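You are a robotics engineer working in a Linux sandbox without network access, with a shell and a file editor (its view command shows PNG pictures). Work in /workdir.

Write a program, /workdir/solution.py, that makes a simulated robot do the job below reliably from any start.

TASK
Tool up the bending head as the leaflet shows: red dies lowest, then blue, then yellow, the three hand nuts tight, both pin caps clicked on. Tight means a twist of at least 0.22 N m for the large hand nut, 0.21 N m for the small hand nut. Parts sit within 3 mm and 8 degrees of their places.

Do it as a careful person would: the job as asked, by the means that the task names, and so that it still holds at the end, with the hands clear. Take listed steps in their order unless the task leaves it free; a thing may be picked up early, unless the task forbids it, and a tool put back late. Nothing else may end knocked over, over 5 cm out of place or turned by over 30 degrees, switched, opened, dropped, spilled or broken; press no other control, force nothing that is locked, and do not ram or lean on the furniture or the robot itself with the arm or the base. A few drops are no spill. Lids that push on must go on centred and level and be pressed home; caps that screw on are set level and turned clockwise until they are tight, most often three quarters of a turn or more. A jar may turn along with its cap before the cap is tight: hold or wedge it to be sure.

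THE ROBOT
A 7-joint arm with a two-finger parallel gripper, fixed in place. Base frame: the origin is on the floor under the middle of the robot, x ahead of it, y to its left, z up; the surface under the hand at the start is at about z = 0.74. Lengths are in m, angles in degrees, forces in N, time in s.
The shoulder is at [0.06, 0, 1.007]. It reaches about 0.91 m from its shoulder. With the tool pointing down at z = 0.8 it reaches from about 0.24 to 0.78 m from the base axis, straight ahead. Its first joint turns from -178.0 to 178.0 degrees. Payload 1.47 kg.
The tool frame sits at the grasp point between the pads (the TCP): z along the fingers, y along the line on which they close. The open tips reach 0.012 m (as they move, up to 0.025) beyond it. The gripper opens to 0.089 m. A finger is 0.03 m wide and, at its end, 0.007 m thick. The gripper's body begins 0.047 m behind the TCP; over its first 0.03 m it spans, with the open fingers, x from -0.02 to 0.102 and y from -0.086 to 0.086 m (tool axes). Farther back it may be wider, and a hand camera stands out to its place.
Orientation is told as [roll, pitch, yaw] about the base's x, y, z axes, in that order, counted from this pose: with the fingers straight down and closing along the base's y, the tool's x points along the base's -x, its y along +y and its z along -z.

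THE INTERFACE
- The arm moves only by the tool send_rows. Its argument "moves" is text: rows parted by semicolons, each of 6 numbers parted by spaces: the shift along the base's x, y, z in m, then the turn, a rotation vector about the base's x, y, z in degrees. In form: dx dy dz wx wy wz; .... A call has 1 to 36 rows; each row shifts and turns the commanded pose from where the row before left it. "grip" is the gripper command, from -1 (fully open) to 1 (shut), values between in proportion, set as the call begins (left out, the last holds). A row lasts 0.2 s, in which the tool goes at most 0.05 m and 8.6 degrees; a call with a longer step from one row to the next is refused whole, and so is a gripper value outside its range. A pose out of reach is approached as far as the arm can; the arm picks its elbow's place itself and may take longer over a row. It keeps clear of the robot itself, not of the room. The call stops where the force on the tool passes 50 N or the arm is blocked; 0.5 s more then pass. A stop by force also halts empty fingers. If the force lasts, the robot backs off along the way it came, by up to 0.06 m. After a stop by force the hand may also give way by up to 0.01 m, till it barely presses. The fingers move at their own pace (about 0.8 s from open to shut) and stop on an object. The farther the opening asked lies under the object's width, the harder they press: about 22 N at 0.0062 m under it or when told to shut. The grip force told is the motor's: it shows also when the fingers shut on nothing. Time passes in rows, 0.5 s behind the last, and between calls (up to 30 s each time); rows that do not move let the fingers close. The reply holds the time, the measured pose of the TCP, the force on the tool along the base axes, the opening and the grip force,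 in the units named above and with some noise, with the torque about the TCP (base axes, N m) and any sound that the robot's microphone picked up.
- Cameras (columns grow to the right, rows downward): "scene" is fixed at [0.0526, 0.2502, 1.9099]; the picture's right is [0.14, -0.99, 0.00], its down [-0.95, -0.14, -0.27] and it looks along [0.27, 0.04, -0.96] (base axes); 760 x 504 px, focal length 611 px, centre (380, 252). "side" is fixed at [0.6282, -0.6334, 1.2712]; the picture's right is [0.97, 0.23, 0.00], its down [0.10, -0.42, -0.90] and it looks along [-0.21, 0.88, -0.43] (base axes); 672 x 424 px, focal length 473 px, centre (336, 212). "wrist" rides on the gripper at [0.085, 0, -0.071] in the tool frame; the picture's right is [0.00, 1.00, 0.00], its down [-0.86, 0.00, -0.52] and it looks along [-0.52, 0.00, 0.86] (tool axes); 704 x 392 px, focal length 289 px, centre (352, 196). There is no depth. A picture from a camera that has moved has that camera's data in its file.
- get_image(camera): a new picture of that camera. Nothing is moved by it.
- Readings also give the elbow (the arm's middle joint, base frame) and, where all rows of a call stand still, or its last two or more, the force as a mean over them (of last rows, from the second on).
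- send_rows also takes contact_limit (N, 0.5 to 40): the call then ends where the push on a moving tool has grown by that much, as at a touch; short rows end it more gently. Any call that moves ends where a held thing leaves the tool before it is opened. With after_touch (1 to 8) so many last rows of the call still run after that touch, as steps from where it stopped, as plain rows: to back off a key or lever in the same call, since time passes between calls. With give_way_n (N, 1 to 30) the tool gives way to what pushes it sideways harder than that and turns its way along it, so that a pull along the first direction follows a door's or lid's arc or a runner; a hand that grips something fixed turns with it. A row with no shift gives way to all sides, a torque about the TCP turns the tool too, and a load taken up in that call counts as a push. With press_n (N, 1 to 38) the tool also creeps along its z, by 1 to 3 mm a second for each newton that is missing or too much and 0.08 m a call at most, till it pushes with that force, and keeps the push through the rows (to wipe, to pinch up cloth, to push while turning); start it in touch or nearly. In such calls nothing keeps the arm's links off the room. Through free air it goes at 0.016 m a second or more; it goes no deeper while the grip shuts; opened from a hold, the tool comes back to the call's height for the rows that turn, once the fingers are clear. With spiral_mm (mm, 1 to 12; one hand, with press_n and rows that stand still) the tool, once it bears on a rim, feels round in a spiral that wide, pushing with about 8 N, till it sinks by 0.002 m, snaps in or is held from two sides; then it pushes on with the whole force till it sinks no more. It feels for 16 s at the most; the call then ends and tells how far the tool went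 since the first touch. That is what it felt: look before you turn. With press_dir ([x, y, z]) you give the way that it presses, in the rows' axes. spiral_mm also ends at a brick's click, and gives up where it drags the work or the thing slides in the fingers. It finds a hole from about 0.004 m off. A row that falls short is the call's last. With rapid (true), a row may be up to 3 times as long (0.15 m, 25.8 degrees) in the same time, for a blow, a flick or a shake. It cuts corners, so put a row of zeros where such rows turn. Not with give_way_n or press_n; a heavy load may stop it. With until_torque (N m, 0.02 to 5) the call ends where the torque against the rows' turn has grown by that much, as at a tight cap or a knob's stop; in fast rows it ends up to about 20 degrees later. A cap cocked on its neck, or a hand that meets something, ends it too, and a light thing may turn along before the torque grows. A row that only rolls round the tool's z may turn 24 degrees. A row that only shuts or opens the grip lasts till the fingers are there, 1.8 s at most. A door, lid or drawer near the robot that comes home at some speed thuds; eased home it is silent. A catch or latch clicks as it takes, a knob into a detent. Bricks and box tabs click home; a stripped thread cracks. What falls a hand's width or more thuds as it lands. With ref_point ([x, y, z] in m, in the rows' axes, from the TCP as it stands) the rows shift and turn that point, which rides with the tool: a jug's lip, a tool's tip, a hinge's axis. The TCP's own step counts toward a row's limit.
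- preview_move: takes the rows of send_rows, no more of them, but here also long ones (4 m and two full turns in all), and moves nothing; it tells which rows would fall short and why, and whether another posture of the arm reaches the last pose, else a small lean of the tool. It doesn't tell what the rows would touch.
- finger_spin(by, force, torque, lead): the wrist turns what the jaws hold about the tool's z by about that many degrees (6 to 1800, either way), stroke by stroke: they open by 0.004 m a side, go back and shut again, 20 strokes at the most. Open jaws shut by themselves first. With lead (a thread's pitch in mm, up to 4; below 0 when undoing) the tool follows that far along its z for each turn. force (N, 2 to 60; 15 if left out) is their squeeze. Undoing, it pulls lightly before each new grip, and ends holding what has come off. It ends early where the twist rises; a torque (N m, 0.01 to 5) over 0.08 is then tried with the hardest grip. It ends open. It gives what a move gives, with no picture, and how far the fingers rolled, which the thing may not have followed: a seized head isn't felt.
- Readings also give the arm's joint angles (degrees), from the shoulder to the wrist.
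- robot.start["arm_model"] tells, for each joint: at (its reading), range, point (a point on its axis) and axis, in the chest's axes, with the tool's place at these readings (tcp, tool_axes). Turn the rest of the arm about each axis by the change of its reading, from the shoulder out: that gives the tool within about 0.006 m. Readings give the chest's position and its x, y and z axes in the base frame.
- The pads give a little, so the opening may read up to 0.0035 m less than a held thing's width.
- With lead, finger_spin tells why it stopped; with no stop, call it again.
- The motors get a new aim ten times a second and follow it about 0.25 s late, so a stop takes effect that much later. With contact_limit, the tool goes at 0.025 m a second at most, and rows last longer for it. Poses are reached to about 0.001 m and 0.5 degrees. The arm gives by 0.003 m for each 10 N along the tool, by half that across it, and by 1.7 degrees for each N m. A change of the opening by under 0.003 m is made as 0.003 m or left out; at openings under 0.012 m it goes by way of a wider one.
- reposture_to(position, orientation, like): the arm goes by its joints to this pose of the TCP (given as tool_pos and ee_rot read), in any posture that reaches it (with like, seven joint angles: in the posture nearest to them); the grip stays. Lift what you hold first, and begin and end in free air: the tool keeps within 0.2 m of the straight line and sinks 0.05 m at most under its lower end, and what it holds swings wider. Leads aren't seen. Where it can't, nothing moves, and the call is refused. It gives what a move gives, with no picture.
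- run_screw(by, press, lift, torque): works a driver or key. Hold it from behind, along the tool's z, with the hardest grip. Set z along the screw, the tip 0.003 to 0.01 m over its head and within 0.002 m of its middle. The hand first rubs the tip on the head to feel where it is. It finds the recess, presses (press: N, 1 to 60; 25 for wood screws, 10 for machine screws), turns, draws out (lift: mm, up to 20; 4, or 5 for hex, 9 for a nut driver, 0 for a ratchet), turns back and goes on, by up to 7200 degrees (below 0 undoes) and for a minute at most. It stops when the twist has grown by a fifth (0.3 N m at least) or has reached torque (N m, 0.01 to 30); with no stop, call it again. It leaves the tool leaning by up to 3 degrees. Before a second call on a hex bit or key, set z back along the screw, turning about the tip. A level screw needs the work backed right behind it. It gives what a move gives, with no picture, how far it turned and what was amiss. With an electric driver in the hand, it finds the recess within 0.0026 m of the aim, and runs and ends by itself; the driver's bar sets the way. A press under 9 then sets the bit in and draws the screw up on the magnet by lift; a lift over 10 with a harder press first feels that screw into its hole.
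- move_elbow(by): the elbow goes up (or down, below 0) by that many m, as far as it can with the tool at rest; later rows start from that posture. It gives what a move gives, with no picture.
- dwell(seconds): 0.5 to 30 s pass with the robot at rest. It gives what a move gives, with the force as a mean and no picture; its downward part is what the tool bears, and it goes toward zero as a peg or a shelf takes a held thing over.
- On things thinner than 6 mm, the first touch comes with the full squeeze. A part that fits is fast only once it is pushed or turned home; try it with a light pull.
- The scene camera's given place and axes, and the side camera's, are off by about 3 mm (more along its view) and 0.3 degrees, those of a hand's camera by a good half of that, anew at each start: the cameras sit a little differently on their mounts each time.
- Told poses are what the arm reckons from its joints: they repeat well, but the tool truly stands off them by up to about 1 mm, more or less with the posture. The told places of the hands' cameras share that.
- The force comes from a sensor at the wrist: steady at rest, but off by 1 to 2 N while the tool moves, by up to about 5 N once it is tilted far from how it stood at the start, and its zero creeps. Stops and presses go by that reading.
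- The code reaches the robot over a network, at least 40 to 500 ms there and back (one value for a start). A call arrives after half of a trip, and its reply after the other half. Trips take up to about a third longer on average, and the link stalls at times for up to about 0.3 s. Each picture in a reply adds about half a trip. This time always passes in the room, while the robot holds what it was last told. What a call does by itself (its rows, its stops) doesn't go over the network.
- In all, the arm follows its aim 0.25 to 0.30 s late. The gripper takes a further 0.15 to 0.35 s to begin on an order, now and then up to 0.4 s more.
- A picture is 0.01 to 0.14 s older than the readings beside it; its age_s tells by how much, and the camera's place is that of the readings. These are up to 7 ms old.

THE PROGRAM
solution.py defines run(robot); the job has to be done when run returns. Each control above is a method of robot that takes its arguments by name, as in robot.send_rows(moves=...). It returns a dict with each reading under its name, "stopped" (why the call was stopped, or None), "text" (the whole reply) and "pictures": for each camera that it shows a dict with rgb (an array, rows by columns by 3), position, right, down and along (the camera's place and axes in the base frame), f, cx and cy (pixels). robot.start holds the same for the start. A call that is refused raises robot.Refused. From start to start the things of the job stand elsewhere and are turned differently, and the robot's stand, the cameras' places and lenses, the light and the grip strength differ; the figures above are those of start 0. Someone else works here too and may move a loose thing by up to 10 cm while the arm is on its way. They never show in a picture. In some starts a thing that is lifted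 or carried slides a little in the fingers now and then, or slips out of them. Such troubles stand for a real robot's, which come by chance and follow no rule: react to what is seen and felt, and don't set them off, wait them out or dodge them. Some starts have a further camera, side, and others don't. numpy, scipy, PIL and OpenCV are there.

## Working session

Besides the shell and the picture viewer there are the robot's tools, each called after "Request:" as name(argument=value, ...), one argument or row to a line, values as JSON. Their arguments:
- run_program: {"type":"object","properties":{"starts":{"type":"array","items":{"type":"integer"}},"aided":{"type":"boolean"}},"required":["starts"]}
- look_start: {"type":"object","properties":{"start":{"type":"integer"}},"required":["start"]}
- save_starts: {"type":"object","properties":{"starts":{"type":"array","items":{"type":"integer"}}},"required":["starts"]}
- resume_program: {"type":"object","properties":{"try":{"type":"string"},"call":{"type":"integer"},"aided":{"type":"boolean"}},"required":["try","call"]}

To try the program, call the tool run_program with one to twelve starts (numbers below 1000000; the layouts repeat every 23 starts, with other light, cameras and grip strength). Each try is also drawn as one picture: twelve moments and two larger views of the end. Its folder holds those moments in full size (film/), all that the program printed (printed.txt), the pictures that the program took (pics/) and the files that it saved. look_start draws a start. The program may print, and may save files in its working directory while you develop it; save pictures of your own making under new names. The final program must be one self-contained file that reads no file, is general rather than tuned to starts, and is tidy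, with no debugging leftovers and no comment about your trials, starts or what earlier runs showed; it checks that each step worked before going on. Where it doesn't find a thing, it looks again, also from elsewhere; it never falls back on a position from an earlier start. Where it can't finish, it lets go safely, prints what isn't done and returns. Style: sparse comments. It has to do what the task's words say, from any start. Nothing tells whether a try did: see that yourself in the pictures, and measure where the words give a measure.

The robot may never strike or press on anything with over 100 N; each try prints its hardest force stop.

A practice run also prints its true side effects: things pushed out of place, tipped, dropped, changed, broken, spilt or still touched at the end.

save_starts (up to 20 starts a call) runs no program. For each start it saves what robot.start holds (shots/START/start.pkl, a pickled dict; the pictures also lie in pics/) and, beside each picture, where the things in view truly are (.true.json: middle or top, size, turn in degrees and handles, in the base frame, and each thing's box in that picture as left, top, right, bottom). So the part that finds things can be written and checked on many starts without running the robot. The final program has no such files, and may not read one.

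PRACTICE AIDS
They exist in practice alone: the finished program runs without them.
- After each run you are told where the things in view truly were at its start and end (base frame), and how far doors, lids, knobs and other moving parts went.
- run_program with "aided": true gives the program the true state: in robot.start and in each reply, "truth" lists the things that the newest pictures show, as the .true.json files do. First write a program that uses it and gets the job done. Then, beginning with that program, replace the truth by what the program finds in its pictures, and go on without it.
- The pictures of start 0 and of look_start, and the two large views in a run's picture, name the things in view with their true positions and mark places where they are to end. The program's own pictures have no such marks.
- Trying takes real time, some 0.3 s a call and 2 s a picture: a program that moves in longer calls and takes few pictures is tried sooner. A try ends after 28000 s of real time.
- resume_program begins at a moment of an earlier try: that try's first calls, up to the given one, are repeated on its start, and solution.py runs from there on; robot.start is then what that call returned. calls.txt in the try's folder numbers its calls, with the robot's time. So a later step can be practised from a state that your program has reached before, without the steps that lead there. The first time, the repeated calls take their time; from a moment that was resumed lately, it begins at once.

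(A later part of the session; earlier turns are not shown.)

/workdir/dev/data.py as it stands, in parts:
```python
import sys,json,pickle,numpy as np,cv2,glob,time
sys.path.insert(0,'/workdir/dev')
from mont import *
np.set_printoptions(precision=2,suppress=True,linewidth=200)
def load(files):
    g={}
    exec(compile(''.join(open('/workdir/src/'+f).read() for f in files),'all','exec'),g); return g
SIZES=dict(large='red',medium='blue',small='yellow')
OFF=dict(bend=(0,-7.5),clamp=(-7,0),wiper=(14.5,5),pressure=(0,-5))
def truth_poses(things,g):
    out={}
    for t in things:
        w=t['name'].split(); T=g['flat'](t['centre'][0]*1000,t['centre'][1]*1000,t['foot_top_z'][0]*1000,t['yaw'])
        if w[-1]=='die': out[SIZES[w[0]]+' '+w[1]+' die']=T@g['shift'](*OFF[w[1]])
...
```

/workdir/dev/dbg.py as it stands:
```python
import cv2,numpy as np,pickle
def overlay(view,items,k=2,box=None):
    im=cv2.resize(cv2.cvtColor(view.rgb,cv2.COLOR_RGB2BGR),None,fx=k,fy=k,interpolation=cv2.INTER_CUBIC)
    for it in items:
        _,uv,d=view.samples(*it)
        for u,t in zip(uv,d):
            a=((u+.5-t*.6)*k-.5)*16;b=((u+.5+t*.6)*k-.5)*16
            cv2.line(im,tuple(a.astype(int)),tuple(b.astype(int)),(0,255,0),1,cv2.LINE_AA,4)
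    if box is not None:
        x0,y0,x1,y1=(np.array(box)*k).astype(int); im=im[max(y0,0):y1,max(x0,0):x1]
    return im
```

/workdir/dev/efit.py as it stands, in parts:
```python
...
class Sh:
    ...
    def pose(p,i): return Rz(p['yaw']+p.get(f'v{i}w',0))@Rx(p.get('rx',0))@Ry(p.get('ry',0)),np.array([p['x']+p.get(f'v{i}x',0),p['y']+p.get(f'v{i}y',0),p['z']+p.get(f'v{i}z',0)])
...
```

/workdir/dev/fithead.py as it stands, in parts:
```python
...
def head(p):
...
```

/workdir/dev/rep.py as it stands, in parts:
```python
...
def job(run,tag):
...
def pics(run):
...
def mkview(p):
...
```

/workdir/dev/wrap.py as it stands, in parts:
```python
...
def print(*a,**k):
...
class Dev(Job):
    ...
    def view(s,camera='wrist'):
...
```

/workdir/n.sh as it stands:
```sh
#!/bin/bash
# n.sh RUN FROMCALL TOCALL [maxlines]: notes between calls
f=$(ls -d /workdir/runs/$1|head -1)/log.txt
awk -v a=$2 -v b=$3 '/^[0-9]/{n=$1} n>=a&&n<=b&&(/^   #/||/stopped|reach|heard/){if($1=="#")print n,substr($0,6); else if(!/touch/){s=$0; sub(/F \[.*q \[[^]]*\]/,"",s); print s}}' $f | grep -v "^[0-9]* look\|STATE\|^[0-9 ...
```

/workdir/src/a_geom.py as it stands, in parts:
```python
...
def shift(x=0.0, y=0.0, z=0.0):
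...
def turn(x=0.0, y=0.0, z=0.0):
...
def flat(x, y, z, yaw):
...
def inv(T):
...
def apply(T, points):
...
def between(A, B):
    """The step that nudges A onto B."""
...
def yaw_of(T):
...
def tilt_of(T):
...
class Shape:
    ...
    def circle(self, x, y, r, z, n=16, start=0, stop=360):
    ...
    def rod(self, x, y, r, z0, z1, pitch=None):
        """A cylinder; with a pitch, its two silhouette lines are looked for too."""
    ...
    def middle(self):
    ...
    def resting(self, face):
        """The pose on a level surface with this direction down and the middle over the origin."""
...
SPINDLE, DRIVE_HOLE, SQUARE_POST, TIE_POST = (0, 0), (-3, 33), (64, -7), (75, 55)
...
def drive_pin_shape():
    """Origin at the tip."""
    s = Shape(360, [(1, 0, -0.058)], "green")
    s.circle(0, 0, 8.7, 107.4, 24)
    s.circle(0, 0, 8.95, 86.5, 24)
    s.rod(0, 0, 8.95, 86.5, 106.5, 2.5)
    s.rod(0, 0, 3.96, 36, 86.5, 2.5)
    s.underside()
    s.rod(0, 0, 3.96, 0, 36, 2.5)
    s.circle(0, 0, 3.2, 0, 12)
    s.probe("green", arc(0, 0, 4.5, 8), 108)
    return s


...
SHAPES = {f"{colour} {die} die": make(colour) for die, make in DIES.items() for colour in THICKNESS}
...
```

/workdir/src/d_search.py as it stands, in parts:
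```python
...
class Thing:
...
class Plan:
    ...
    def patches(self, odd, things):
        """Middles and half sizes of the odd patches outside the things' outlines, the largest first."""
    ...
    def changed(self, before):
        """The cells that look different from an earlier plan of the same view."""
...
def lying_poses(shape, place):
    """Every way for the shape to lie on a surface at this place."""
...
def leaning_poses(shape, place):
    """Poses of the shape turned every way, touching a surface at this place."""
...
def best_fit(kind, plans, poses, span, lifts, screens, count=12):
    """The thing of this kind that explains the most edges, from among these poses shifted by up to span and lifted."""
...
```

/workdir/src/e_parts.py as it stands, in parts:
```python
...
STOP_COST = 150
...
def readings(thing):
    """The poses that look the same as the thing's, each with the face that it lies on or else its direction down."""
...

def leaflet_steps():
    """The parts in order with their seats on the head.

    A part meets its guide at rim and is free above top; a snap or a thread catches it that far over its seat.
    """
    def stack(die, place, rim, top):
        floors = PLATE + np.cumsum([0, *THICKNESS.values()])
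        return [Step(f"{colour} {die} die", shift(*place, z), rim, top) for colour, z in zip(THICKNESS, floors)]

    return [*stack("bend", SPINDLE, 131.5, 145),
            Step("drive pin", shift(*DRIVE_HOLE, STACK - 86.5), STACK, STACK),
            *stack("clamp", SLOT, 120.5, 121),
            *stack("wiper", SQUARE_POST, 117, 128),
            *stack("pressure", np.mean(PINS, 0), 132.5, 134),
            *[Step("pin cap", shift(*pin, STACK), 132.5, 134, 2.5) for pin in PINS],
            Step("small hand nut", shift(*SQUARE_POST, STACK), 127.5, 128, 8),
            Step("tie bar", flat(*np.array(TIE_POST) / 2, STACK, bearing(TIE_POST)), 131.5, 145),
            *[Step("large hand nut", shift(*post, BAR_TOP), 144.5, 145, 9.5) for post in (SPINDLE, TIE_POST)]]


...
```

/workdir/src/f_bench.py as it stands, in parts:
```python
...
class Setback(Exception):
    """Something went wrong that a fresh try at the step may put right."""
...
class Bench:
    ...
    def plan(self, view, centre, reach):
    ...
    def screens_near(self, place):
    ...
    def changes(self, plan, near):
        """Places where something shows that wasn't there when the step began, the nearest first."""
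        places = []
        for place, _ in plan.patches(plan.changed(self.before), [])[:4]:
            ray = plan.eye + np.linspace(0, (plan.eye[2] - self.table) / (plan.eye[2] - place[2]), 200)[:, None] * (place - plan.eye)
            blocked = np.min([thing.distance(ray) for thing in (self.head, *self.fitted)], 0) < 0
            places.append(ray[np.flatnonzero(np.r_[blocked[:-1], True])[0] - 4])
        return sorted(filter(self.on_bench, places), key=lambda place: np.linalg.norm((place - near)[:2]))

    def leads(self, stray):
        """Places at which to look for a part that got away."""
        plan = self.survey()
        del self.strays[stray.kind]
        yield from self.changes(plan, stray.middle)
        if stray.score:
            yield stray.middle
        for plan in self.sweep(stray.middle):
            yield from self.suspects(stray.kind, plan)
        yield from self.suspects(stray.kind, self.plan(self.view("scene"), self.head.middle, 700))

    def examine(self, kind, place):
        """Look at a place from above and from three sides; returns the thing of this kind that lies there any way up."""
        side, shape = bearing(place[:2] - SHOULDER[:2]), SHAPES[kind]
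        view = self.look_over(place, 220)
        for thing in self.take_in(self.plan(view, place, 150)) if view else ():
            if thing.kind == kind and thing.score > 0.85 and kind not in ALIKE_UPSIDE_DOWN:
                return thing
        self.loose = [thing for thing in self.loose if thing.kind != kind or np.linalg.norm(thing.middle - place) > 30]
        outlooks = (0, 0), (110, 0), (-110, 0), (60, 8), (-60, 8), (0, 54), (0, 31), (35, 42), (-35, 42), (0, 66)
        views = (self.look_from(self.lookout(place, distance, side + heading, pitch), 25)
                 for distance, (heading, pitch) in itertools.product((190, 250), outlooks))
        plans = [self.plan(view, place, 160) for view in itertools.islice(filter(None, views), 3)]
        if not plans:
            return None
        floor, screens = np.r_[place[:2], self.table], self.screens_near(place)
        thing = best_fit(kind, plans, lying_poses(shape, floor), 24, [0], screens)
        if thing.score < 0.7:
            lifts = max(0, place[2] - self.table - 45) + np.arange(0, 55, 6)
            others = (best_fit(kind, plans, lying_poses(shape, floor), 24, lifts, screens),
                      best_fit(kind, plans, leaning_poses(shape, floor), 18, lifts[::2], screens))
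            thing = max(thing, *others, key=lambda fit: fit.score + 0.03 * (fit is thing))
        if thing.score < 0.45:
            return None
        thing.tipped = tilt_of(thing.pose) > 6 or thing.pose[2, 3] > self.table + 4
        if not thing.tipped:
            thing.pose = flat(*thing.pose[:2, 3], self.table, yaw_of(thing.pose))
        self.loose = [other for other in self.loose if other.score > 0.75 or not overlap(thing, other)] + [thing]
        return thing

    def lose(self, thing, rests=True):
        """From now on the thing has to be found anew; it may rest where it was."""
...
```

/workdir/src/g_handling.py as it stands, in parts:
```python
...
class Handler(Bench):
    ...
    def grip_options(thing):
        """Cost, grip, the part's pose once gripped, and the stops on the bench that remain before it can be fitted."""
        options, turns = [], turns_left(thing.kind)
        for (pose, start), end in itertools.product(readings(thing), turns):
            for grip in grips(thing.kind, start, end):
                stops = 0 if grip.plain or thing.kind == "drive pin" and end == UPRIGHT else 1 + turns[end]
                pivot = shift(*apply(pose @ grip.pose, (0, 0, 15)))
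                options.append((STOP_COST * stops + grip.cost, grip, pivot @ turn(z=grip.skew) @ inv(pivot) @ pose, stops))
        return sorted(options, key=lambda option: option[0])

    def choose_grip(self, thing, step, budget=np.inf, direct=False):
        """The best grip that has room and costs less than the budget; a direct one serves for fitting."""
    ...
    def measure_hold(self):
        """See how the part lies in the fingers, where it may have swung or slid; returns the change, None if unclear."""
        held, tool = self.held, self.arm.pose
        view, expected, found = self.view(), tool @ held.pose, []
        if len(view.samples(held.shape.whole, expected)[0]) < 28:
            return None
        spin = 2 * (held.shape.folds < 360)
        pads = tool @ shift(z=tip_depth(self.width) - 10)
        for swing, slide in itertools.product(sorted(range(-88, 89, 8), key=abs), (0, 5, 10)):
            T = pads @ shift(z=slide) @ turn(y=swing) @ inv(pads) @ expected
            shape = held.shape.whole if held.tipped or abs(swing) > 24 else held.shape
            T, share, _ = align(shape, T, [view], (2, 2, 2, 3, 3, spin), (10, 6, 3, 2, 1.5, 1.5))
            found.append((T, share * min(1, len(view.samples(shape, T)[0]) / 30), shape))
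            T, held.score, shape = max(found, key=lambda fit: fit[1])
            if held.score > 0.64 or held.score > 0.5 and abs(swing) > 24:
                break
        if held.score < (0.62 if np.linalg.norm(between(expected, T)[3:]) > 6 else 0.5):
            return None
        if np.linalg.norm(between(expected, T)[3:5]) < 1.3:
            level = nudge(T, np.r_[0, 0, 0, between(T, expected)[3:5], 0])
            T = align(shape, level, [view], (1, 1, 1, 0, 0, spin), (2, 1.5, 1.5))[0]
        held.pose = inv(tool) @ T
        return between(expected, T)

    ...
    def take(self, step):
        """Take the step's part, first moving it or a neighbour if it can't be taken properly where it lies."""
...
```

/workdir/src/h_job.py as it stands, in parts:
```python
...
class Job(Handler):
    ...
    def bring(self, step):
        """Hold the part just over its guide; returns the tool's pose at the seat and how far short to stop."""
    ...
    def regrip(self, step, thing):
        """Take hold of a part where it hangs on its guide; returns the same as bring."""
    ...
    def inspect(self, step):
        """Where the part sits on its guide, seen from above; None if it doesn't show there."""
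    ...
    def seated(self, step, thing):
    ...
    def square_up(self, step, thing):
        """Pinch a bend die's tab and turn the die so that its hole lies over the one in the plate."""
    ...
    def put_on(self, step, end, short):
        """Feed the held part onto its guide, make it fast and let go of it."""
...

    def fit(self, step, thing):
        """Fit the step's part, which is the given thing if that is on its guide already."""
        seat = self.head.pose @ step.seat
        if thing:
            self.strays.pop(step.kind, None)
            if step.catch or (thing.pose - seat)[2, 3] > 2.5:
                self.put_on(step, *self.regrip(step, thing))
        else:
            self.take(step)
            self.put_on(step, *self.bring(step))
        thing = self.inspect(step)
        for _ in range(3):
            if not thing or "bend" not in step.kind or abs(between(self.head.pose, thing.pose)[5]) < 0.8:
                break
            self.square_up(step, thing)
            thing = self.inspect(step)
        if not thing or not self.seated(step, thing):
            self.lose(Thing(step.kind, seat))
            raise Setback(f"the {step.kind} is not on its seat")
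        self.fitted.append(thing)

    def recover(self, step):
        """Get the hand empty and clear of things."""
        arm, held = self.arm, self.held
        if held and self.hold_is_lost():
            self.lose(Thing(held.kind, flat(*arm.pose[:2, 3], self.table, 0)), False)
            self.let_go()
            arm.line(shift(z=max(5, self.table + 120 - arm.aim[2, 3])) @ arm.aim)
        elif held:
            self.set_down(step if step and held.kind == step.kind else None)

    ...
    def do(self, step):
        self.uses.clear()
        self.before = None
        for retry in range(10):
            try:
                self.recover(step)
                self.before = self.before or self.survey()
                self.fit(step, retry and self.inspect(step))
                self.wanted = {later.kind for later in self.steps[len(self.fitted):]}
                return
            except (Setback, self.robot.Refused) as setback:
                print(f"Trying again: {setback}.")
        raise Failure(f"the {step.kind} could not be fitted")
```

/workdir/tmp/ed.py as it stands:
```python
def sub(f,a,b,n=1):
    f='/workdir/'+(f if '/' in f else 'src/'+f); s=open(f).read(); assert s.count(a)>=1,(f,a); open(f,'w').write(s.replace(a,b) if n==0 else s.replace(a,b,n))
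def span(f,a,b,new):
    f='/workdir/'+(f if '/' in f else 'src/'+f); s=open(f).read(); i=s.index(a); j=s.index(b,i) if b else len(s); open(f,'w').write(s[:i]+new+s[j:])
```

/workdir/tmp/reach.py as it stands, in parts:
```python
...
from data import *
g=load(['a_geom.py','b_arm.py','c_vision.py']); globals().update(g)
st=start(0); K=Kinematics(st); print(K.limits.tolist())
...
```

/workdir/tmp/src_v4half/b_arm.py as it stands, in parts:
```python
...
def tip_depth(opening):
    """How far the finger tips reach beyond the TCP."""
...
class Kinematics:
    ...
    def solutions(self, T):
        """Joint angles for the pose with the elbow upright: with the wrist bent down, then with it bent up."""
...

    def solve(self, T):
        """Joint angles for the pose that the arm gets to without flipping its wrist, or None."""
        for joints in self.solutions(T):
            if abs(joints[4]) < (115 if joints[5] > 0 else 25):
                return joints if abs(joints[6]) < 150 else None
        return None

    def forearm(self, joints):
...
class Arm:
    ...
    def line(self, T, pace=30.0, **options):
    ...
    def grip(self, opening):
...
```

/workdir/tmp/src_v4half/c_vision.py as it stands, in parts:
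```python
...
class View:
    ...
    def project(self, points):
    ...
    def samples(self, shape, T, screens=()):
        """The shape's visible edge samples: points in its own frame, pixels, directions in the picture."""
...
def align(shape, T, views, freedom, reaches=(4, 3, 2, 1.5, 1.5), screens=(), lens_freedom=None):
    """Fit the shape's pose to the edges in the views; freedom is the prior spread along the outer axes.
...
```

```bash
cd /workdir/runs/023_start7 && grep -E "^(15[2-9]|16[0-9]|18[67]|21[3-9]|22[0-7]) " log.txt | sed 's/  */ /g' | cut -c1-260; ls *.jpg | sed -n 22,48p | tr '\n' ' '
```

```text
152 316.3 stand_off 1 {'grip': 0.44} [-334.8 -23. 109. ] F [-0.3, 0.1, 0.5] M [-0.01, -0.05, 0.01] w 23.9 0.0 q [ 39 35 -7 88 5 57 107] 
153 318.8 travel 9 [-254.8 31.7 93. ] F [-0.2, 0.1, 0.3] M [-0.03, -0.04, -0.04] w 23.9 0.1 q [11 45 6 76 26 70 62] 
154 319.9 line 2 [-268.2 23.5 65.1] F [-0.1, 0.1, 0.6] M [-0.06, -0.06, -0.03] w 23.9 0.0 q [12 47 6 78 27 66 62] 
155 322.3 line 8 {'contact_limit': 6.0} [-285.1 14.3 31.6] F [0.0, 0.1, 0.6] M [-0.06, -0.04, -0.04] w 23.9 0.0 q [14 49 6 80 27 61 61] 
156 323.8 grasp 1 {'grip': 1.0} [-284.9 14.2 31.6] F [-0.2, 0.0, 0.3] M [-0.03, -0.05, -0.05] w 18.0 25.8 q [14 49 6 81 28 61 62] 
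157 325.7 line 6 [-284.5 14.5 76.2] F [-0.4, 0.1, 0.1] M [-0.06, -0.08, -0.05] w 18.0 25.9 q [13 45 6 80 27 65 64] 
158 333.4 travel 30 [ -2.8 11.8 234.4] F [-0.7, 1.4, 0.1] M [-0.08, 0.04, -0.07] w 18.0 25.4 q [ 11 1 -10 123 175 1 -174] 
159 get_image {'camera': 'wrist'}
160 334.9 travel 7 [ -2.4 11.9 234.5] F [0.0, 0.8, -0.1] M [-0.05, 0.07, 0.0] w 18.0 25.8 q [ 11 1 -10 123 175 1 -175] ['out of reach, approached as far as the arm can: row 1 (row 1: joint 5 at its end (1 is at the shoulder); short by 0.01 m and 1.0 degrees)']
161 get_image {'camera': 'wrist'}
162 get_image {'camera': 'wrist'}
163 343.1 travel 21 [-137.1 -140.9 76.1] F [-0.2, 0.0, 0.2] M [0.03, -0.14, 0.03] w 18.0 26.5 q [ 58 57 -55 86 30 106 -26] 
164 345.4 line 8 {'contact_limit': 4.0} [-139.2 -140.9 40.5] F [-0.4, 0.0, 0.2] M [0.02, -0.14, 0.04] w 18.0 25.9 q [ 56 59 -53 86 32 102 -25] 
165 346.9 line 4 {'contact_limit': 4.0} [-139.1 -140.9 31.2] F [-0.3, 0.1, -0.1] M [0.01, -0.1, 0.04] w 18.0 26.0 q [ 57 61 -53 86 33 102 -26] 
166 348.2 let_go 1 {'grip': 0.37} [-139. -140.9 31.3] F [-0.5, 0.2, 0.5] M [0.0, -0.13, 0.08] w 27.6 0.1 q [ 57 61 -53 86 33 102 -26] 
167 349.8 line 4 [-149.1 -110.5 63.4] F [-0.3, 0.2, 0.2] M [-0.02, -0.09, 0.04] w 27.6 0.0 q [ 51 62 -52 75 32 109 -24] 
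168 353.0 travel 12 [ 13.6 -14.2 215.1] F [-0.2, 0.0, 0.4] M [-0.01, -0.04, 0.0] w 27.6 0.0 q [ 61 32 -76 103 33 72 -43] 
169 354.8 move_elbow 1 {'by': 0.2} [ 13.7 -14. 215.3] F [-0.4, -0.1, 0.7] M [0.02, -0.07, -0.01] w 27.6 0.1 q [ 15 12 -18 105 4 64 -23] ['out of reach, approached as far as the arm can: row 1']
186 399.6 travel 20 [-446.4 -81.6 109.7] F [-0.3, 0.0, 0.3] M [0.01, -0.05, 0.02] w 27.6 0.0 q [ 14 49 45 79 -36 67 -91] 
187 401.1 move_elbow 1 {'by': 0.2} [-446.8 -81.5 109.5] F [0.0, 0.0, 0.1] M [0.01, 0.01, 0.02] w 27.6 0.1 q [ 33 41 16 80 -12 61 -103] ['out of reach, approached as far as the arm can: row 1']
213 476.1 line 6 [-136.4 -148.9 76.2] F [-0.5, 0.0, 0.2] M [0.01, -0.13, 0.02] w 17.7 25.9 q [ 32 22 -14 114 4 70 -5] 
214 481.3 travel 20 [ -2.9 10.8 234.3] F [-0.1, -0.5, -0.1] M [0.03, 0.05, 0.1] w 17.7 26.0 q [-22 1 23 148 3 -26 -3] 
215 get_image {'camera': 'wrist'}
216 483.5 travel 5 [ -4.2 10. 232.5] F [0.0, -0.6, 0.0] M [0.04, 0.05, 0.11] w 17.7 26.2 q [-21 3 23 148 4 -31 -4] 
217 get_image {'camera': 'wrist'}
218 484.7 line 1 [ -3.9 10.2 222.1] F [-0.2, -0.4, 0.3] M [0.03, 0.07, 0.08] w 17.7 25.1 q [-21 6 23 149 5 -35 -5] 
219 486.7 lower 21 {'contact_limit': 5.0} [ -3.5 10. 218.3] F [0.0, -0.4, 0.9] M [0.03, 0.01, 0.1] w 17.7 26.1 q [-21 7 23 149 5 -36 -5] ['stopped in row 7 touch']
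220 491.6 lower 21 [ -3.9 10.6 218.3] F [-0.1, -0.4, 3.4] M [0.04, -0.01, 0.1] w 17.7 25.9 q [-20 7 23 149 5 -36 -6] 
221 493.2 lower 18 {'contact_limit': 5.0} [ -4.1 11.3 217.9] F [0.6, -0.7, 1.7] M [0.04, -0.04, 0.11] w 17.7 25.8 q [-20 7 22 149 5 -36 -6] ['stopped in row 5 touch']
222 498.1 lower 21 [ -3.4 10.1 218.1] F [0.6, -1.0, 3.0] M [0.03, -0.13, 0.13] w 17.7 26.3 q [-20 7 22 149 5 -37 -6] 
223 499.7 lower 18 {'contact_limit': 5.0} [ -3.5 10.4 217.9] F [-0.2, -0.3, 3.0] M [0.08, -0.05, 0.14] w 17.7 25.7 q [-20 7 22 149 4 -37 -5] ['stopped in row 5 touch']
224 504.6 lower 21 [ -3.5 10. 218.1] F [-0.3, -0.2, 0.6] M [0.04, 0.01, 0.09] w 17.7 26.0 q [-20 7 22 149 4 -36 -5] 
225 506.1 lower 18 {'contact_limit': 5.0} [ -3.2 10.4 217.8] F [-0.4, -0.8, 1.8] M [0.04, 0.08, 0.12] w 17.7 25.5 q [-20 7 22 149 4 -36 -5] ['stopped in row 4 touch']
226 511.0 lower 21 [ -3.3 10.3 217.9] F [-0.3, -0.7, 0.6] M [0.0, 0.04, 0.09] w 17.7 25.7 q [-20 7 22 149 4 -36 -5] 
227 512.6 lower 18 {'contact_limit': 5.0} [ -3.4 10.8 217.3] F [0.1, -0.8, 1.2] M [0.06, 0.03, 0.14] w 17.7 25.6 q [-20 7 22 149 4 -36 -5] ['stopped in row 5 touch']
0112_hold_yellow_bend_die.jpg 0122_seat_yellow_bend_die.jpg 0128_look.jpg 0135_rec.jpg 0140_noseat.jpg 0143_chg.jpg 0145_look.jpg 0151_exam_drive_pin.jpg 0159_hold_drive_pin.jpg 0160_rec.jpg 0162_hold_drive_pin.jpg 0170_noseat.jpg 0173_chg.jpg 0175_look.jpg 0181_exam_drive_pin.jpg 0183_look.jpg 0190_exam_drive_pin.jpg 0192_look.jpg 0198_exam_drive_pin.jpg 0200_look.jpg 0207_exam_drive_pin.jpg 0215_hold_drive_pin.jpg 0217_hold_drive_pin.jpg 0230_hold_drive_pin.jpg 0232_hold_drive_pin.jpg 0245_hold_drive_pin.jpg 0247_hold_drive_pin.jpg 
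```

```bash
cd /workdir/runs/023_start7 && python3 ../../dev/m.py /workdir/tmp/m.png 3 600 0159_hold_drive_pin.jpg 0173_chg.jpg 0215_hold_drive_pin.jpg 0217_hold_drive_pin.jpg 0230_hold_drive_pin.jpg 0318_hold_drive_pin.jpg; cat ../../dev/m.py
```

```text
import sys,cv2,numpy as np
# usage: m.py out cols width [crop x0,y0,x1,y1 fractions] files...
out,cols,w=sys.argv[1],int(sys.argv[2]),int(sys.argv[3]); a=sys.argv[4:]; crop=(0,0,1,1)
if ',' in a[0]: crop=list(map(float,a.pop(0).split(',')))
ims=[]
for f in a:
    im=cv2.imread(f); H,W=im.shape[:2]; im=im[int(crop[1]*H):int(crop[3]*H),int(crop[0]*W):int(crop[2]*W)]
    h=int(im.shape[0]*w/im.shape[1]) if not ims else ims[0].shape[0]
    im=cv2.resize(im,(w,h),interpolation=cv2.INTER_AREA if w<im.shape[1] else cv2.INTER_CUBIC); cv2.putText(im,f[-34:],(3,12),0,.42,(255,255,255),1); ims.append(im)
while len(ims)%cols: ims.append(ims[0]*0)
cv2.imwrite(out,np.vstack([np.hstack(ims[i:i+cols]) for i in range(0,len(ims),cols)]))
```

View /workdir/tmp/m.png

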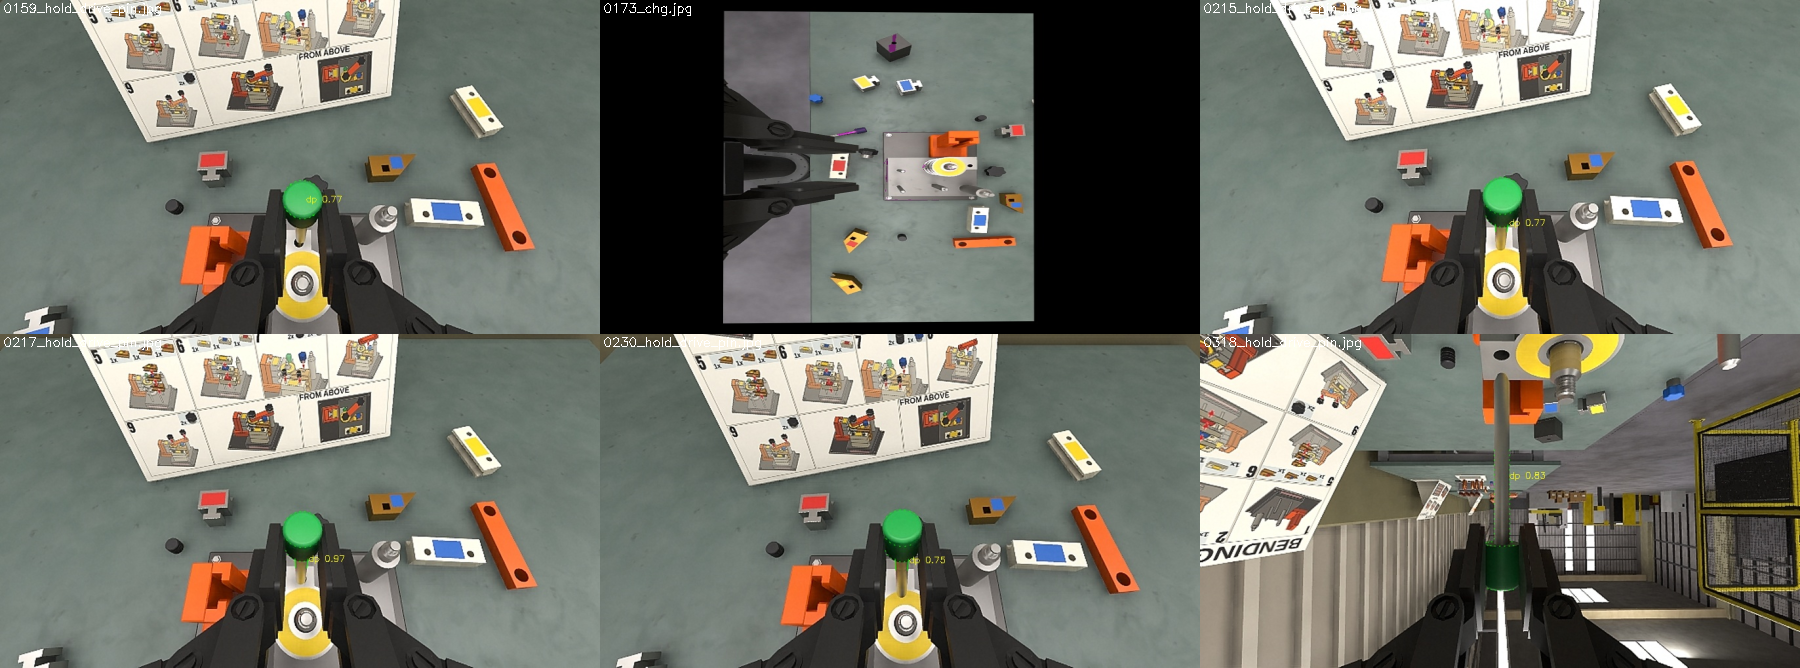

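```bash
cd /workdir && cat > tmp/t.py <<'E'
import sys; sys.path.insert(0,'/workdir/dev')
from rep import *
ims=[]
for run,ns in (('023_start7',(159,215,217,230,245,247)),):
    P=pics(run)
    for n in ns:
        im=cv2.imdecode(P[n][0],1)[190:350,302:402,::-1]; ims.append(cv2.resize(im,None,fx=3,fy=3,interpolation=cv2.INTER_CUBIC))
cv2.imwrite('tmp/m.png',np.hstack(ims))
E
python3 tmp/t.py; W=130 ./n.sh 023_start0 150 220 22 | grep -v elbow; W=130 ./n.sh 023_start3 190 275 28 | grep -v elbow
```

```text
153 INJECT drive pin [-262 74 174] call 156
156 SETBACK a held thing left the tool
161 seat drive pin None
164 changes [[-222, 95, 10], [-434, 60, 10]]
172 examine drive pin None 17.3s
180 examine drive pin None 20.4s
182 suspects drive pin [[-263, 83, 7]] 0.7s
190 examine drive pin ([-263, 84, 6]), 'down', [ 0.99, -0.05, -0.09]), '0.58', True_) 15.5s
192 grip drive pin [-263 84 6] [ 64 638 772 -97 28 -3] cost 24 w 18 skew 0 stops 0 open 30
198 hold drive pin  ([ 0.24, -1.19, -1.25]), [-0, 0, 0])) 0.97
200 lower drive pin end [ -1.95 12.34 131.81] short 14 True calls 1
205 seat drive pin [0.18 0.18 0.27 0 0 0 ] 0.88
211 grip red clamp die [-321 118 15] [ 71 711 779 -23 -0 0] cost 0 w 42 skew 0 stops 0 open 54
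216 SETBACK the red clamp die was not gripped
219 seat red clamp die None
191 INJECT drive pin [-196 23 184] call 194
194 SETBACK a held thing left the tool
199 seat drive pin None
202 changes [[-247, 92, 10], [-388, -37, 10]]
210 examine drive pin ([-253, 82, 7]), 'down', [ 1 , 0.03, -0.04]), '0.62', True_) 21.5s
216 shove drive pin True from call 210
219 changes [[-265, 57, 10], [-376, -38, 10], [-403, -32, 10]]
227 examine drive pin ([-272, 47, 5]), 'down', [ 0.99, -0.07, -0.1 ]), '0.69', True_) 19.0s
229 grip drive pin [-272 47 5] [ 29 660 771 -38 -2 -2] cost 10 w 18 skew 0 stops 1 open 30
234 hold drive pin  ([-0.16, -0.32, -0.44]), [0, 0, 0])) 0.95
239 setdown drive pin [-264 48 7] down [ 1 -0 -0.06] 8s
242 changes [[-244, 61, 10], [-376, -38, 10], [-403, -32, 10]]
250 examine drive pin ([-265, 48, 7]), 'down', [ 1 , -0.05, -0.06]), '0.61', True_) 15.8s
253 grip drive pin [-265 48 7] [ 25 626 770 94 50 3] cost 27 w 18 skew 0 stops 0 open 30
260 hold drive pin  ([-0.57, -1.29, -0.26]), [ 0.22, -2.16, -0.17])) 0.93
264 lower drive pin end [ 5.43 46.39 141.49] short 0 True calls 3
268 seat drive pin [-0.46 -0.38 0.77 0 0 0 ] 0.92
274 grip red clamp die [-147 160 15] [ 17 671 779 -36 -0 0] cost 0 w 42 skew 0 stops 0 open 54
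```

View /workdir/tmp/m.png

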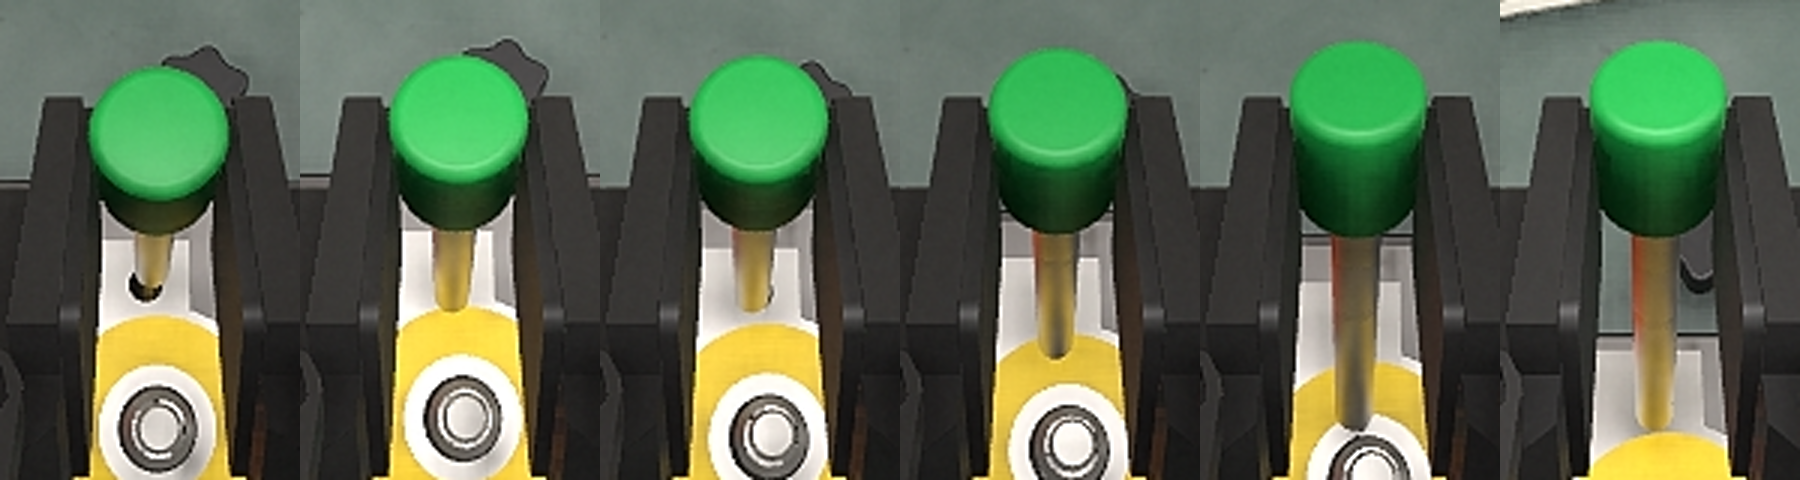

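```bash
cd /workdir && cat > tmp/t.py <<'E'
import sys; sys.path.insert(0,'/workdir/dev')
from rep import *
ims=[]
P=pics('023_start7'); j=job('023_start7','3'); keys=sorted(P)
for n in (159,215,217,230,245,318):
    v=mkview(P[n]); nxt=P[keys[keys.index(n)+1]]; T=P[n][5]@nxt[6][1]
    im=overlay(v,[(SHAPES['drive pin'].whole,T,[])],4)
    for p,c in ((T[:3,3],(0,0,255)),(apply(j.head.pose,(*DRIVE_HOLE,118)),(255,0,0))): cv2.drawMarker(im,tuple((v.project(p)*4+1.5).astype(int).tolist()),c,0,10)
    ims.append(im[190*4:340*4,315*4:389*4] if n!=318 else im[0:150*4,315*4:389*4])
    print(n,apply(inv(j.head.pose),T[:3,3]).round(1),tilt_of(T))
cv2.imwrite('tmp/m.png',np.hstack(ims))
E
python3 tmp/t.py
```

```text
159 [ -3.5  63.2 135.8] 16.146500856312468
215 [ -2.2  29.1 134.3] 2.3181496541227777
217 [ -3.7  30.4 133. ] 1.3213716984534356
230 [ -3.1  29.1 136.7] 1.4650560229475822
245 [ -3.   19.3 134. ] 9.933638266526444
318 [ -0.2  33.3 131.8] 0.10088897284495597
```

View /workdir/tmp/m.png

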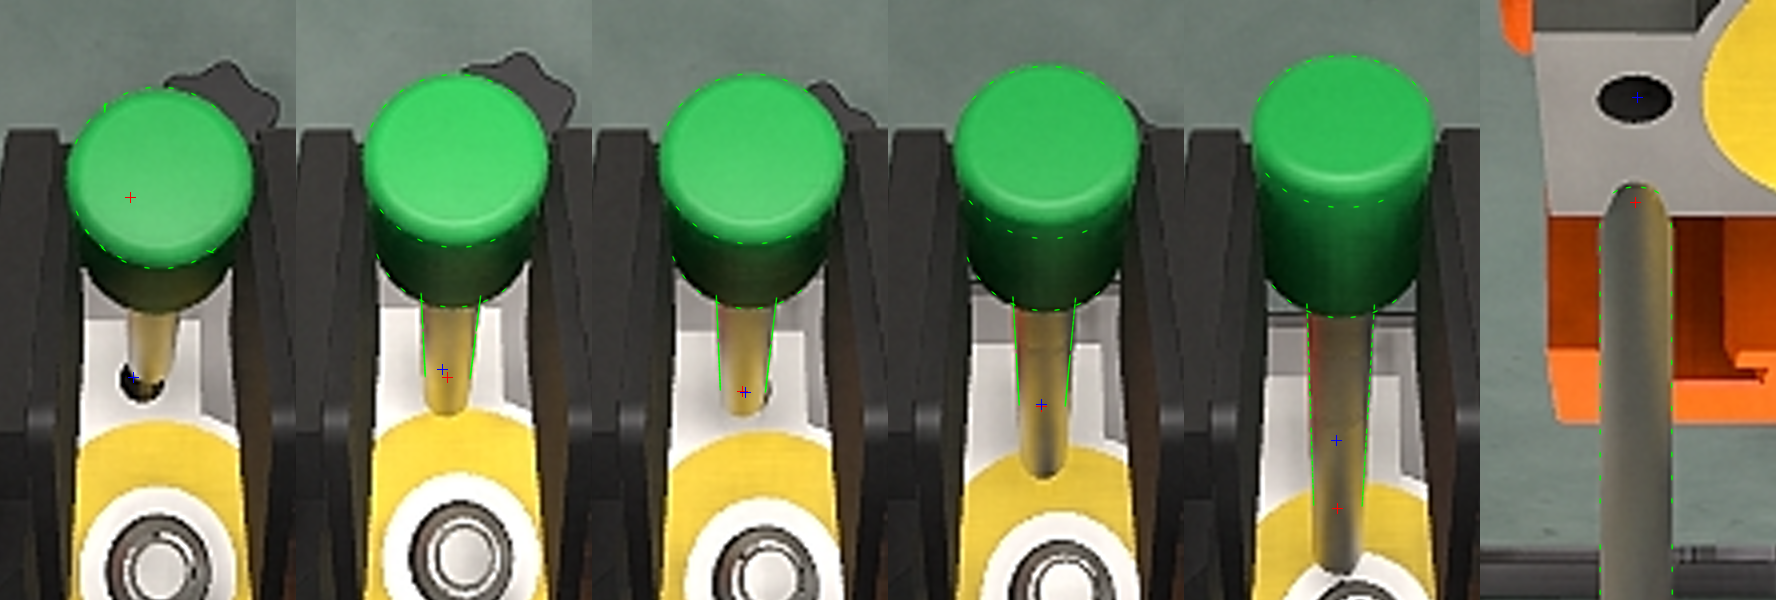

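```bash
cd /workdir && python3 - <<'E'
import sys; sys.path.insert(0,'tmp')
from ed import *
sub('a_geom.py','''    s.rod(0, 0, 3.96, 0, 36, 2.5)
    s.circle(0, 0, 3.2, 0, 12)
''','''    s.rod(0, 0, 3.96, 4, 36, 2.5)
    s.rod(0, 0, 2, 0, 4)
    s.circle(0, 0, 2.8, 1, 48)
''')
sub('a_geom.py','(1, 0, -0.058)','(1, 0, -0.06)')
f='g_handling.py'
span(f,'        spin = 2 * (held.shape.folds < 360)','        if held.score < (0.62','''        spin, dangles = 2 * (held.shape.folds < 360), held.kind == "drive pin" and held.tipped
        pads = tool @ shift(z=tip_depth(self.width) - 10)
        tries = (itertools.product(range(-24, 25, 3), (0,)) if dangles else (),
                 itertools.product(sorted(range(-88, 89, 8), key=abs), (0, 5, 10)))
        for swing, slide in itertools.chain(*tries):
            T = pads @ shift(z=slide) @ turn(y=swing) @ inv(pads) @ expected
            shape = held.shape.whole if held.tipped or abs(swing) > 24 else held.shape
            T, share, _ = align(shape, T, [view], (2, 2, 2, 3, 3, spin), (10, 6, 3, 2, 1.5, 1.5))
            found.append((T, share * min(1, len(view.samples(shape, T)[0]) / (90 if dangles else 30)), shape))
            T, held.score, shape = max(found, key=lambda fit: fit[1])
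            if (held.score > 0.64 or held.score > 0.5 and abs(swing) > 24) and len(found) > 16 * dangles:
                break
''')
sub(f,'''        if np.linalg.norm(between(expected, T)[3:5]) < 1.3:''','''        if np.linalg.norm(between(expected, T)[3:5]) < 1.3 and not dangles:''')
E
cat > tmp/t.py <<'E'
import sys; sys.path.insert(0,'/workdir/dev')
from rep import *
ims=[]
for run,ns in (('023_start7',(159,215,217,230,245,318)),('023_start0',(198,)),('023_start3',(260,))):
  P=pics(run); j=job(run,'3'); keys=sorted(P)
  for n in ns:
    v=mkview(P[n]); j.view=lambda:v; j.arm.pose=P[n][5]; j.held=Thing(*P[n][6],tipped=True); j.width=18; c=j.measure_hold(); T=j.arm.pose@j.held.pose
    im=overlay(v,[(SHAPES['drive pin'].whole,T,[])],3)
    for p,cc in ((T[:3,3],(0,0,255)),(apply(j.head.pose,(*DRIVE_HOLE,118)),(255,0,0))): cv2.drawMarker(im,tuple((v.project(p)*3+1).astype(int).tolist()),cc,0,10)
    ims.append(im[190*3:390*3,315*3:389*3] if j.held.pose[0,2]>0 else im[0:200*3,315*3:389*3])
    print(n,apply(inv(j.head.pose),T[:3,3]).round(1),round(tilt_of(T),1),round(j.held.score,2),c is not None and c.round(1))
cv2.imwrite('tmp/m.png',np.hstack(ims))
E
python3 tmp/t.py
```

```text
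159 [ -3.4  33.8 133.1] 0.2 0.46 False
215 [ -2.5  24.8 133.2] 5.1 0.74 [-8.6 -0.1 -0.   0.2  5.3 -0. ]
217 [ -3.7  28.8 132.7] 2.2 0.7 [-3.5  0.1 -0.6  0.1  2.3 -0. ]
230 [ -2.9  20.2 133.9] 7.6 0.93 [-12.4  -0.8   0.1  -0.5   7.4  -0. ]
245 [ -3.1  11.7 133.2] 15.2 0.94 [-21.2   0.2   0.2   0.1  15.4   0. ]
318 [  0.6  33.3 130.8] 1.6 0.86 [ 0.1 -2.9 -0.8  1.6  0.1  0. ]
198 [ -5.2  29.7 133. ] 2.4 0.67 [-3.3 -1.2  0.4 -1.2  1.8  0. ]
260 [ -3.   34.7 133.4] 1.7 0.96 [ 1.5  0.6  0.6  1.   1.3 -0. ]
```

View /workdir/tmp/m.png

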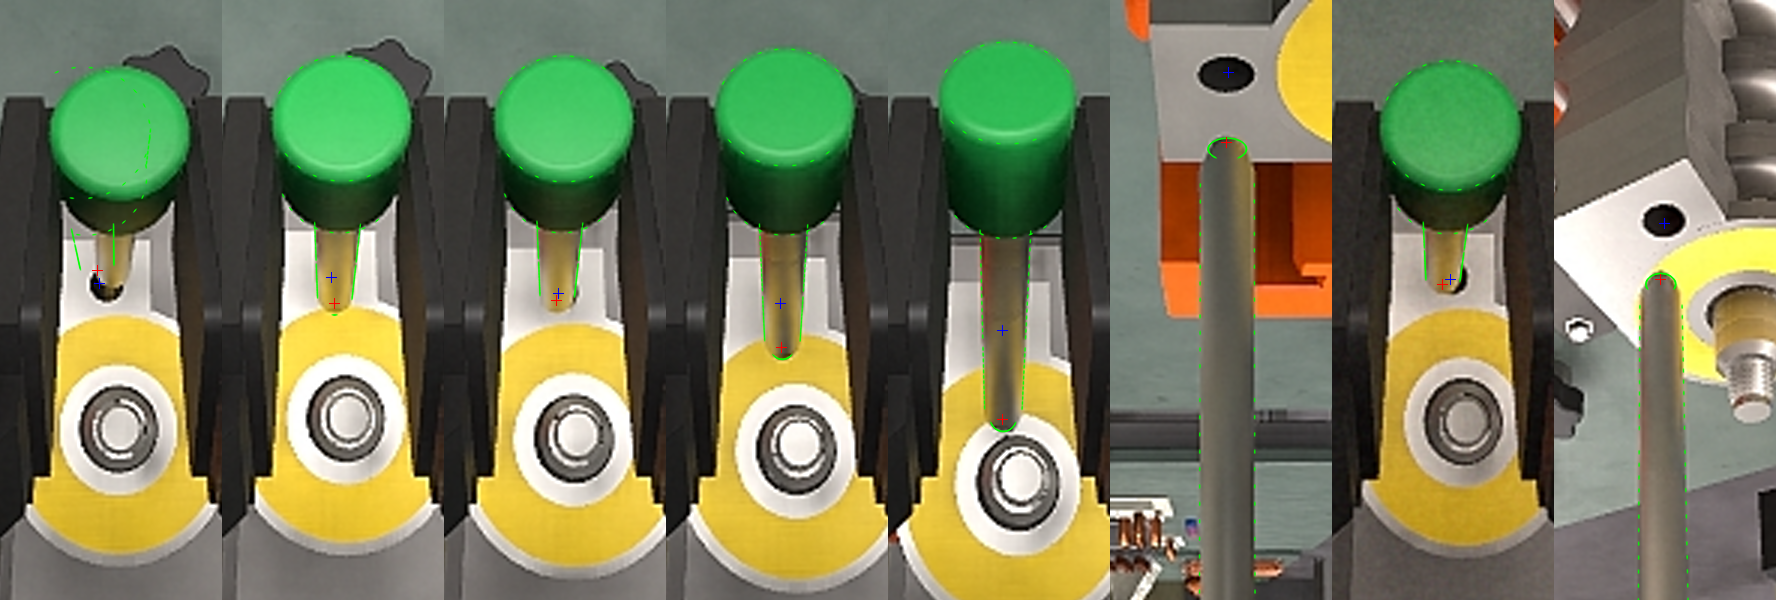

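```bash
cd /workdir && python3 - <<'E'
import sys; sys.path.insert(0,'tmp')
from ed import *
sub('e_parts.py','''def leaflet_steps''','''def laid_flat(thing, table):
    """The thing's pose, made exact if it nearly lies on one of its faces."""
    for T, face in readings(thing):
        if face in thing.shape.faces:
            rest = thing.shape.resting(face)
            T = flat(*thing.middle[:2], table, yaw_of(T @ inv(rest))) @ rest
            if abs(apply(T, thing.shape.middle)[2] - thing.middle[2]) < 3.5:
                return T
    return thing.pose


def leaflet_steps''')
f='f_bench.py'
sub(f,'''        thing.tipped = tilt_of(thing.pose) > 6 or thing.pose[2, 3] > self.table + 4
        if not thing.tipped:
            thing.pose = flat(*thing.pose[:2, 3], self.table, yaw_of(thing.pose))
''','''        thing.pose = laid_flat(thing, self.table)
        thing.tipped = tilt_of(thing.pose) > 1 or thing.pose[2, 3] > self.table + 1
''')
sub(f,'''        yield from self.changes(plan, stray.middle)
        if stray.score:
            yield stray.middle
''','''        if stray.score:
            yield stray.middle
        yield from self.changes(plan, stray.middle)
''')
sub(f,'plan.patches(plan.changed(self.before), [])','plan.patches(plan.changed(self.before), self.fixed[1:])')
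sub(f,'''        floor, screens = np.r_[place[:2], self.table], self.screens_near(place)
        thing = best_fit(kind, plans, lying_poses(shape, floor), 24, [0], screens)
''','''        floor, screens, span = np.r_[place[:2], self.table], self.screens_near(place), 54 if kind == "drive pin" else 24
        thing = best_fit(kind, plans, lying_poses(shape, floor), span, [0], screens)
''')
sub(f,'lying_poses(shape, floor), 24, lifts','lying_poses(shape, floor), span, lifts')
sub(f,'leaning_poses(shape, floor), 18, lifts','leaning_poses(shape, floor), span - 6, lifts')
sub('b_arm.py','''    def solve(self, T):
        """Joint angles for the pose that the arm gets to without flipping its wrist, or None."""
        for joints in self.solutions(T):
            if abs(joints[4]) < (115 if joints[5] > 0 else 25):
                return joints if abs(joints[6]) < 150 else None
        return None
''','''    def solve(self, T):
        """Joint angles for the pose that the arm gets to without flipping its wrist, or None."""
        for joints in self.solutions(T):
            if abs(joints[4]) < 115 and joints[5] > 12:
                return joints if abs(joints[6]) < 150 else None
        return None
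''')
sub('g_handling.py','''                options.append((STOP_COST * stops + grip.cost,''','''                unseen_tip = 40 * (thing.kind == "drive pin" and grip.pose[2, 0] < -0.1)
                options.append((STOP_COST * stops + grip.cost + unseen_tip,''')
f='h_job.py'
span(f,'    def fit(','    def recover','''    def true_up(self, step):
        """Inspect the step's part, and turn it into line if it is a bend die."""
        thing = self.inspect(step)
        for _ in range(3):
            if not thing or "bend" not in step.kind or abs(between(self.head.pose, thing.pose)[5]) < 0.8:
                break
            self.square_up(step, thing)
            thing = self.inspect(step)
        return thing

    def fit(self, step, thing):
        """Fit the step's part, which is the given thing if that is on its guide already."""
        seat = self.head.pose @ step.seat
        if thing:
            self.strays.pop(step.kind, None)
            if step.catch or (thing.pose - seat)[2, 3] > 2.5:
                self.put_on(step, *self.regrip(step, thing))
        else:
            self.take(step)
            self.put_on(step, *self.bring(step))
        thing = self.true_up(step)
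        if not thing or not self.seated(step, thing):
            self.lose(Thing(step.kind, seat))
            raise Setback(f"the {step.kind} is not on its seat")
        self.fitted.append(thing)

    def take_stock(self, step):
        """After a setback: the step's part if it is on its guide. The pin needs the die that it meets first in line."""
        thing = self.inspect(step)
        if not thing and step.kind == "drive pin":
            die = self.fitted.pop()
            try:
                die = self.true_up(self.steps[len(self.fitted)]) or die
            finally:
                self.fitted.append(die)
        return thing

''')
sub(f,'retry and self.inspect(step)','retry and self.take_stock(step)')
E
./n.sh 023_start0 205 239 12; (timeout 550 python3 dev/flip.py 021_start12 1 60 > tmp/f1.txt 2>&1 &  (timeout 250 python3 dev/plan.py $(seq 0 22) > tmp/f4.txt 2>&1; timeout 300 python3 dev/flip.py 021_start2 2 50 > tmp/f2.txt 2>&1); wait); cat tmp/f1.txt tmp/f2.txt | wc -l;  cat tmp/f1.txt tmp/f2.txt | grep -E "NO|LOOP|!|\].*\].*\].*\]|Error|line| [0-9][0-9]s|^dp"; diff <(sed 's/ [0-9.]*s$//' tmp/f3.txt) <(sed 's/ [0-9.]*s$//' tmp/f4.txt)
```

```text
205 seat drive pin [0.18 0.18 0.27 0 0 0 ] 0.88
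211 grip red clamp die [-321 118 15] [ 71 711 779 -23 -0 0] cost 0 w 42 skew 0 stops 0 open 54
216 SETBACK the red clamp die was not gripped
219 seat red clamp die None
222 changes [[-330, 50, 10]]
224 examine red clamp die ([-325, 40, 15]), 'down', [-0, -0, -1]), '1.00', False) 3.6s
227 grip red clamp die [-326 40 15] [ 75 644 779 -22 -0 0] cost 0 w 42 skew 0 stops 0 open 54
233 hold red clamp die  ([-0.1 , -0.02, 0.79]), [0.1 , 1.72, 0.52])) 0.71
235 lower red clamp die end [-46.15 23.16 78.02] short 16 True calls 1
239 seat red clamp die [-0.65 0.12 -1.49 0 0 0.16] 0.99
110
lhn f2 r364 gap21: NOGRIP at [  54. -144.   16.] push49 [s1.0 c20]f0 ok 17s
dp f1 r508 gap17: [s1.0 c16]f1 ok 1s
dp f1 r483 gap8: ok 0s
pc f2 r400 gap3: NOGRIP at [ 121. -115.    9.] push26 [s1.0 c51]f0 ok 8s
lhn f3 r381 gap9: NOGRIP at [  89. -129.   16.] push28 NOGRIP at [  46. -154.   16.] push73 NOGRIP at [  21. -196.   16.] push88 [s2.1 c10]f3 [s1.0 c13]f0 ok 25s
dp f1 r518 gap6: [s1.0 c10]f1 ok 1s
dp f1 r528 gap16: [s1.0 c42]f1 ok 1s
dp f1 r539 gap47: [s1.0 c16]f1 ok 1s
bwd f5 r595 gap3: NOGRIP at [ 405. -179.   14.] push15 [s2.7 c26]f2 [s1.0 c110]f0 ok 3s
tb f2 r660 gap15: [s2.2 c29]f3 [s1.0 c46]f0 ok 16s
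dp f1 r664 gap20: [s1.0 c10]f1 ok 1s
dp f1 r629 gap2: NOGRIP at [-139.    7.    7.] push2 NOGRIP at [-152.   55.    7.] push25 ok 9s
5c5
< 4  tb:F r828 c103 lean50 sp54 sk-15 lhn:D r424 c0 lean0 sp7
---
> 4  tb:F r831 c106 lean60 sp54 sk15 lhn:D r424 c0 lean0 sp7
10c10
< 9  tb:F r729 c53 lean9 sp12 roll9 lhn:F r424 c64 lean60 sp12 roll-4
---
> 9  tb:F r729 c53 lean9 sp12 roll9 lhn:NONE(r433 yaw-14 at [  82. -120.])
```

```bash
cd /workdir && grep -E "grip (large|tie)|setdown" runs/021_start9/log.txt | cut -c1-150; python3 - <<'E'
import sys; sys.path.insert(0,'/workdir/dev')
from rep import *
for k in (17,18):
    j=job('021_start9',k); j.strays={}; j.uses=collections.Counter()
    for t in j.loose:
        if t.kind=='large hand nut':
            c=j.choose_grip(t,j.steps[k]); print(k,apply(inv(j.head.pose),t.middle).round(),round(t.score,2),c and (c.grip.cost,c.stops,c.opening))
E
```

```text
   # setdown red clamp die [-360.  -72.   15.] down [-0. -0. -1.] 7s
   # setdown small hand nut [-192.   24.   13.] down [-0. -0. -1.] 9s
   # grip tie bar [257. 155.   8.] [ 32. 729. 771.  81.  -1.  -9.] cost 53 w 29 skew 0 stops 1 open 41
   # setdown tie bar [216.  96.   8.] down [-0. -0. -1.] 9s
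   # grip tie bar [216.  97.   8.] [ 36. 672. 769.  77.  -0.  -0.] cost 0 w 28 skew 0 stops 0 open 40
   # grip large hand nut [ -28. -150.   13.] [ 62. 426. 779.  21.  -0.  -0.] cost 0 w 37 skew 0 stops 0 open 49
   # grip large hand nut [  80. -125.   13.] [ 47. 428. 775. 166.  -5. -19.] cost 22 w 37 skew 0 stops 1 open 49
   # setdown large hand nut [  72. -168.   13.] down [-0. -0. -1.] 11s
   # grip large hand nut [  72. -168.   13.] [ 48. 390. 779. 105.   0.  -0.] cost 0 w 37 skew 0 stops 0 open 49
17 [ -29. -150.   13.] 0.83 (0, 0, 49)
17 [  80. -125.   13.] 0.55 (np.float64(41.63265306122449), 1, np.float64(45.69668232026034))
18 [  80. -125.   13.] 0.81 (np.float64(41.63265306122449), 1, np.float64(45.69668232026034))
```

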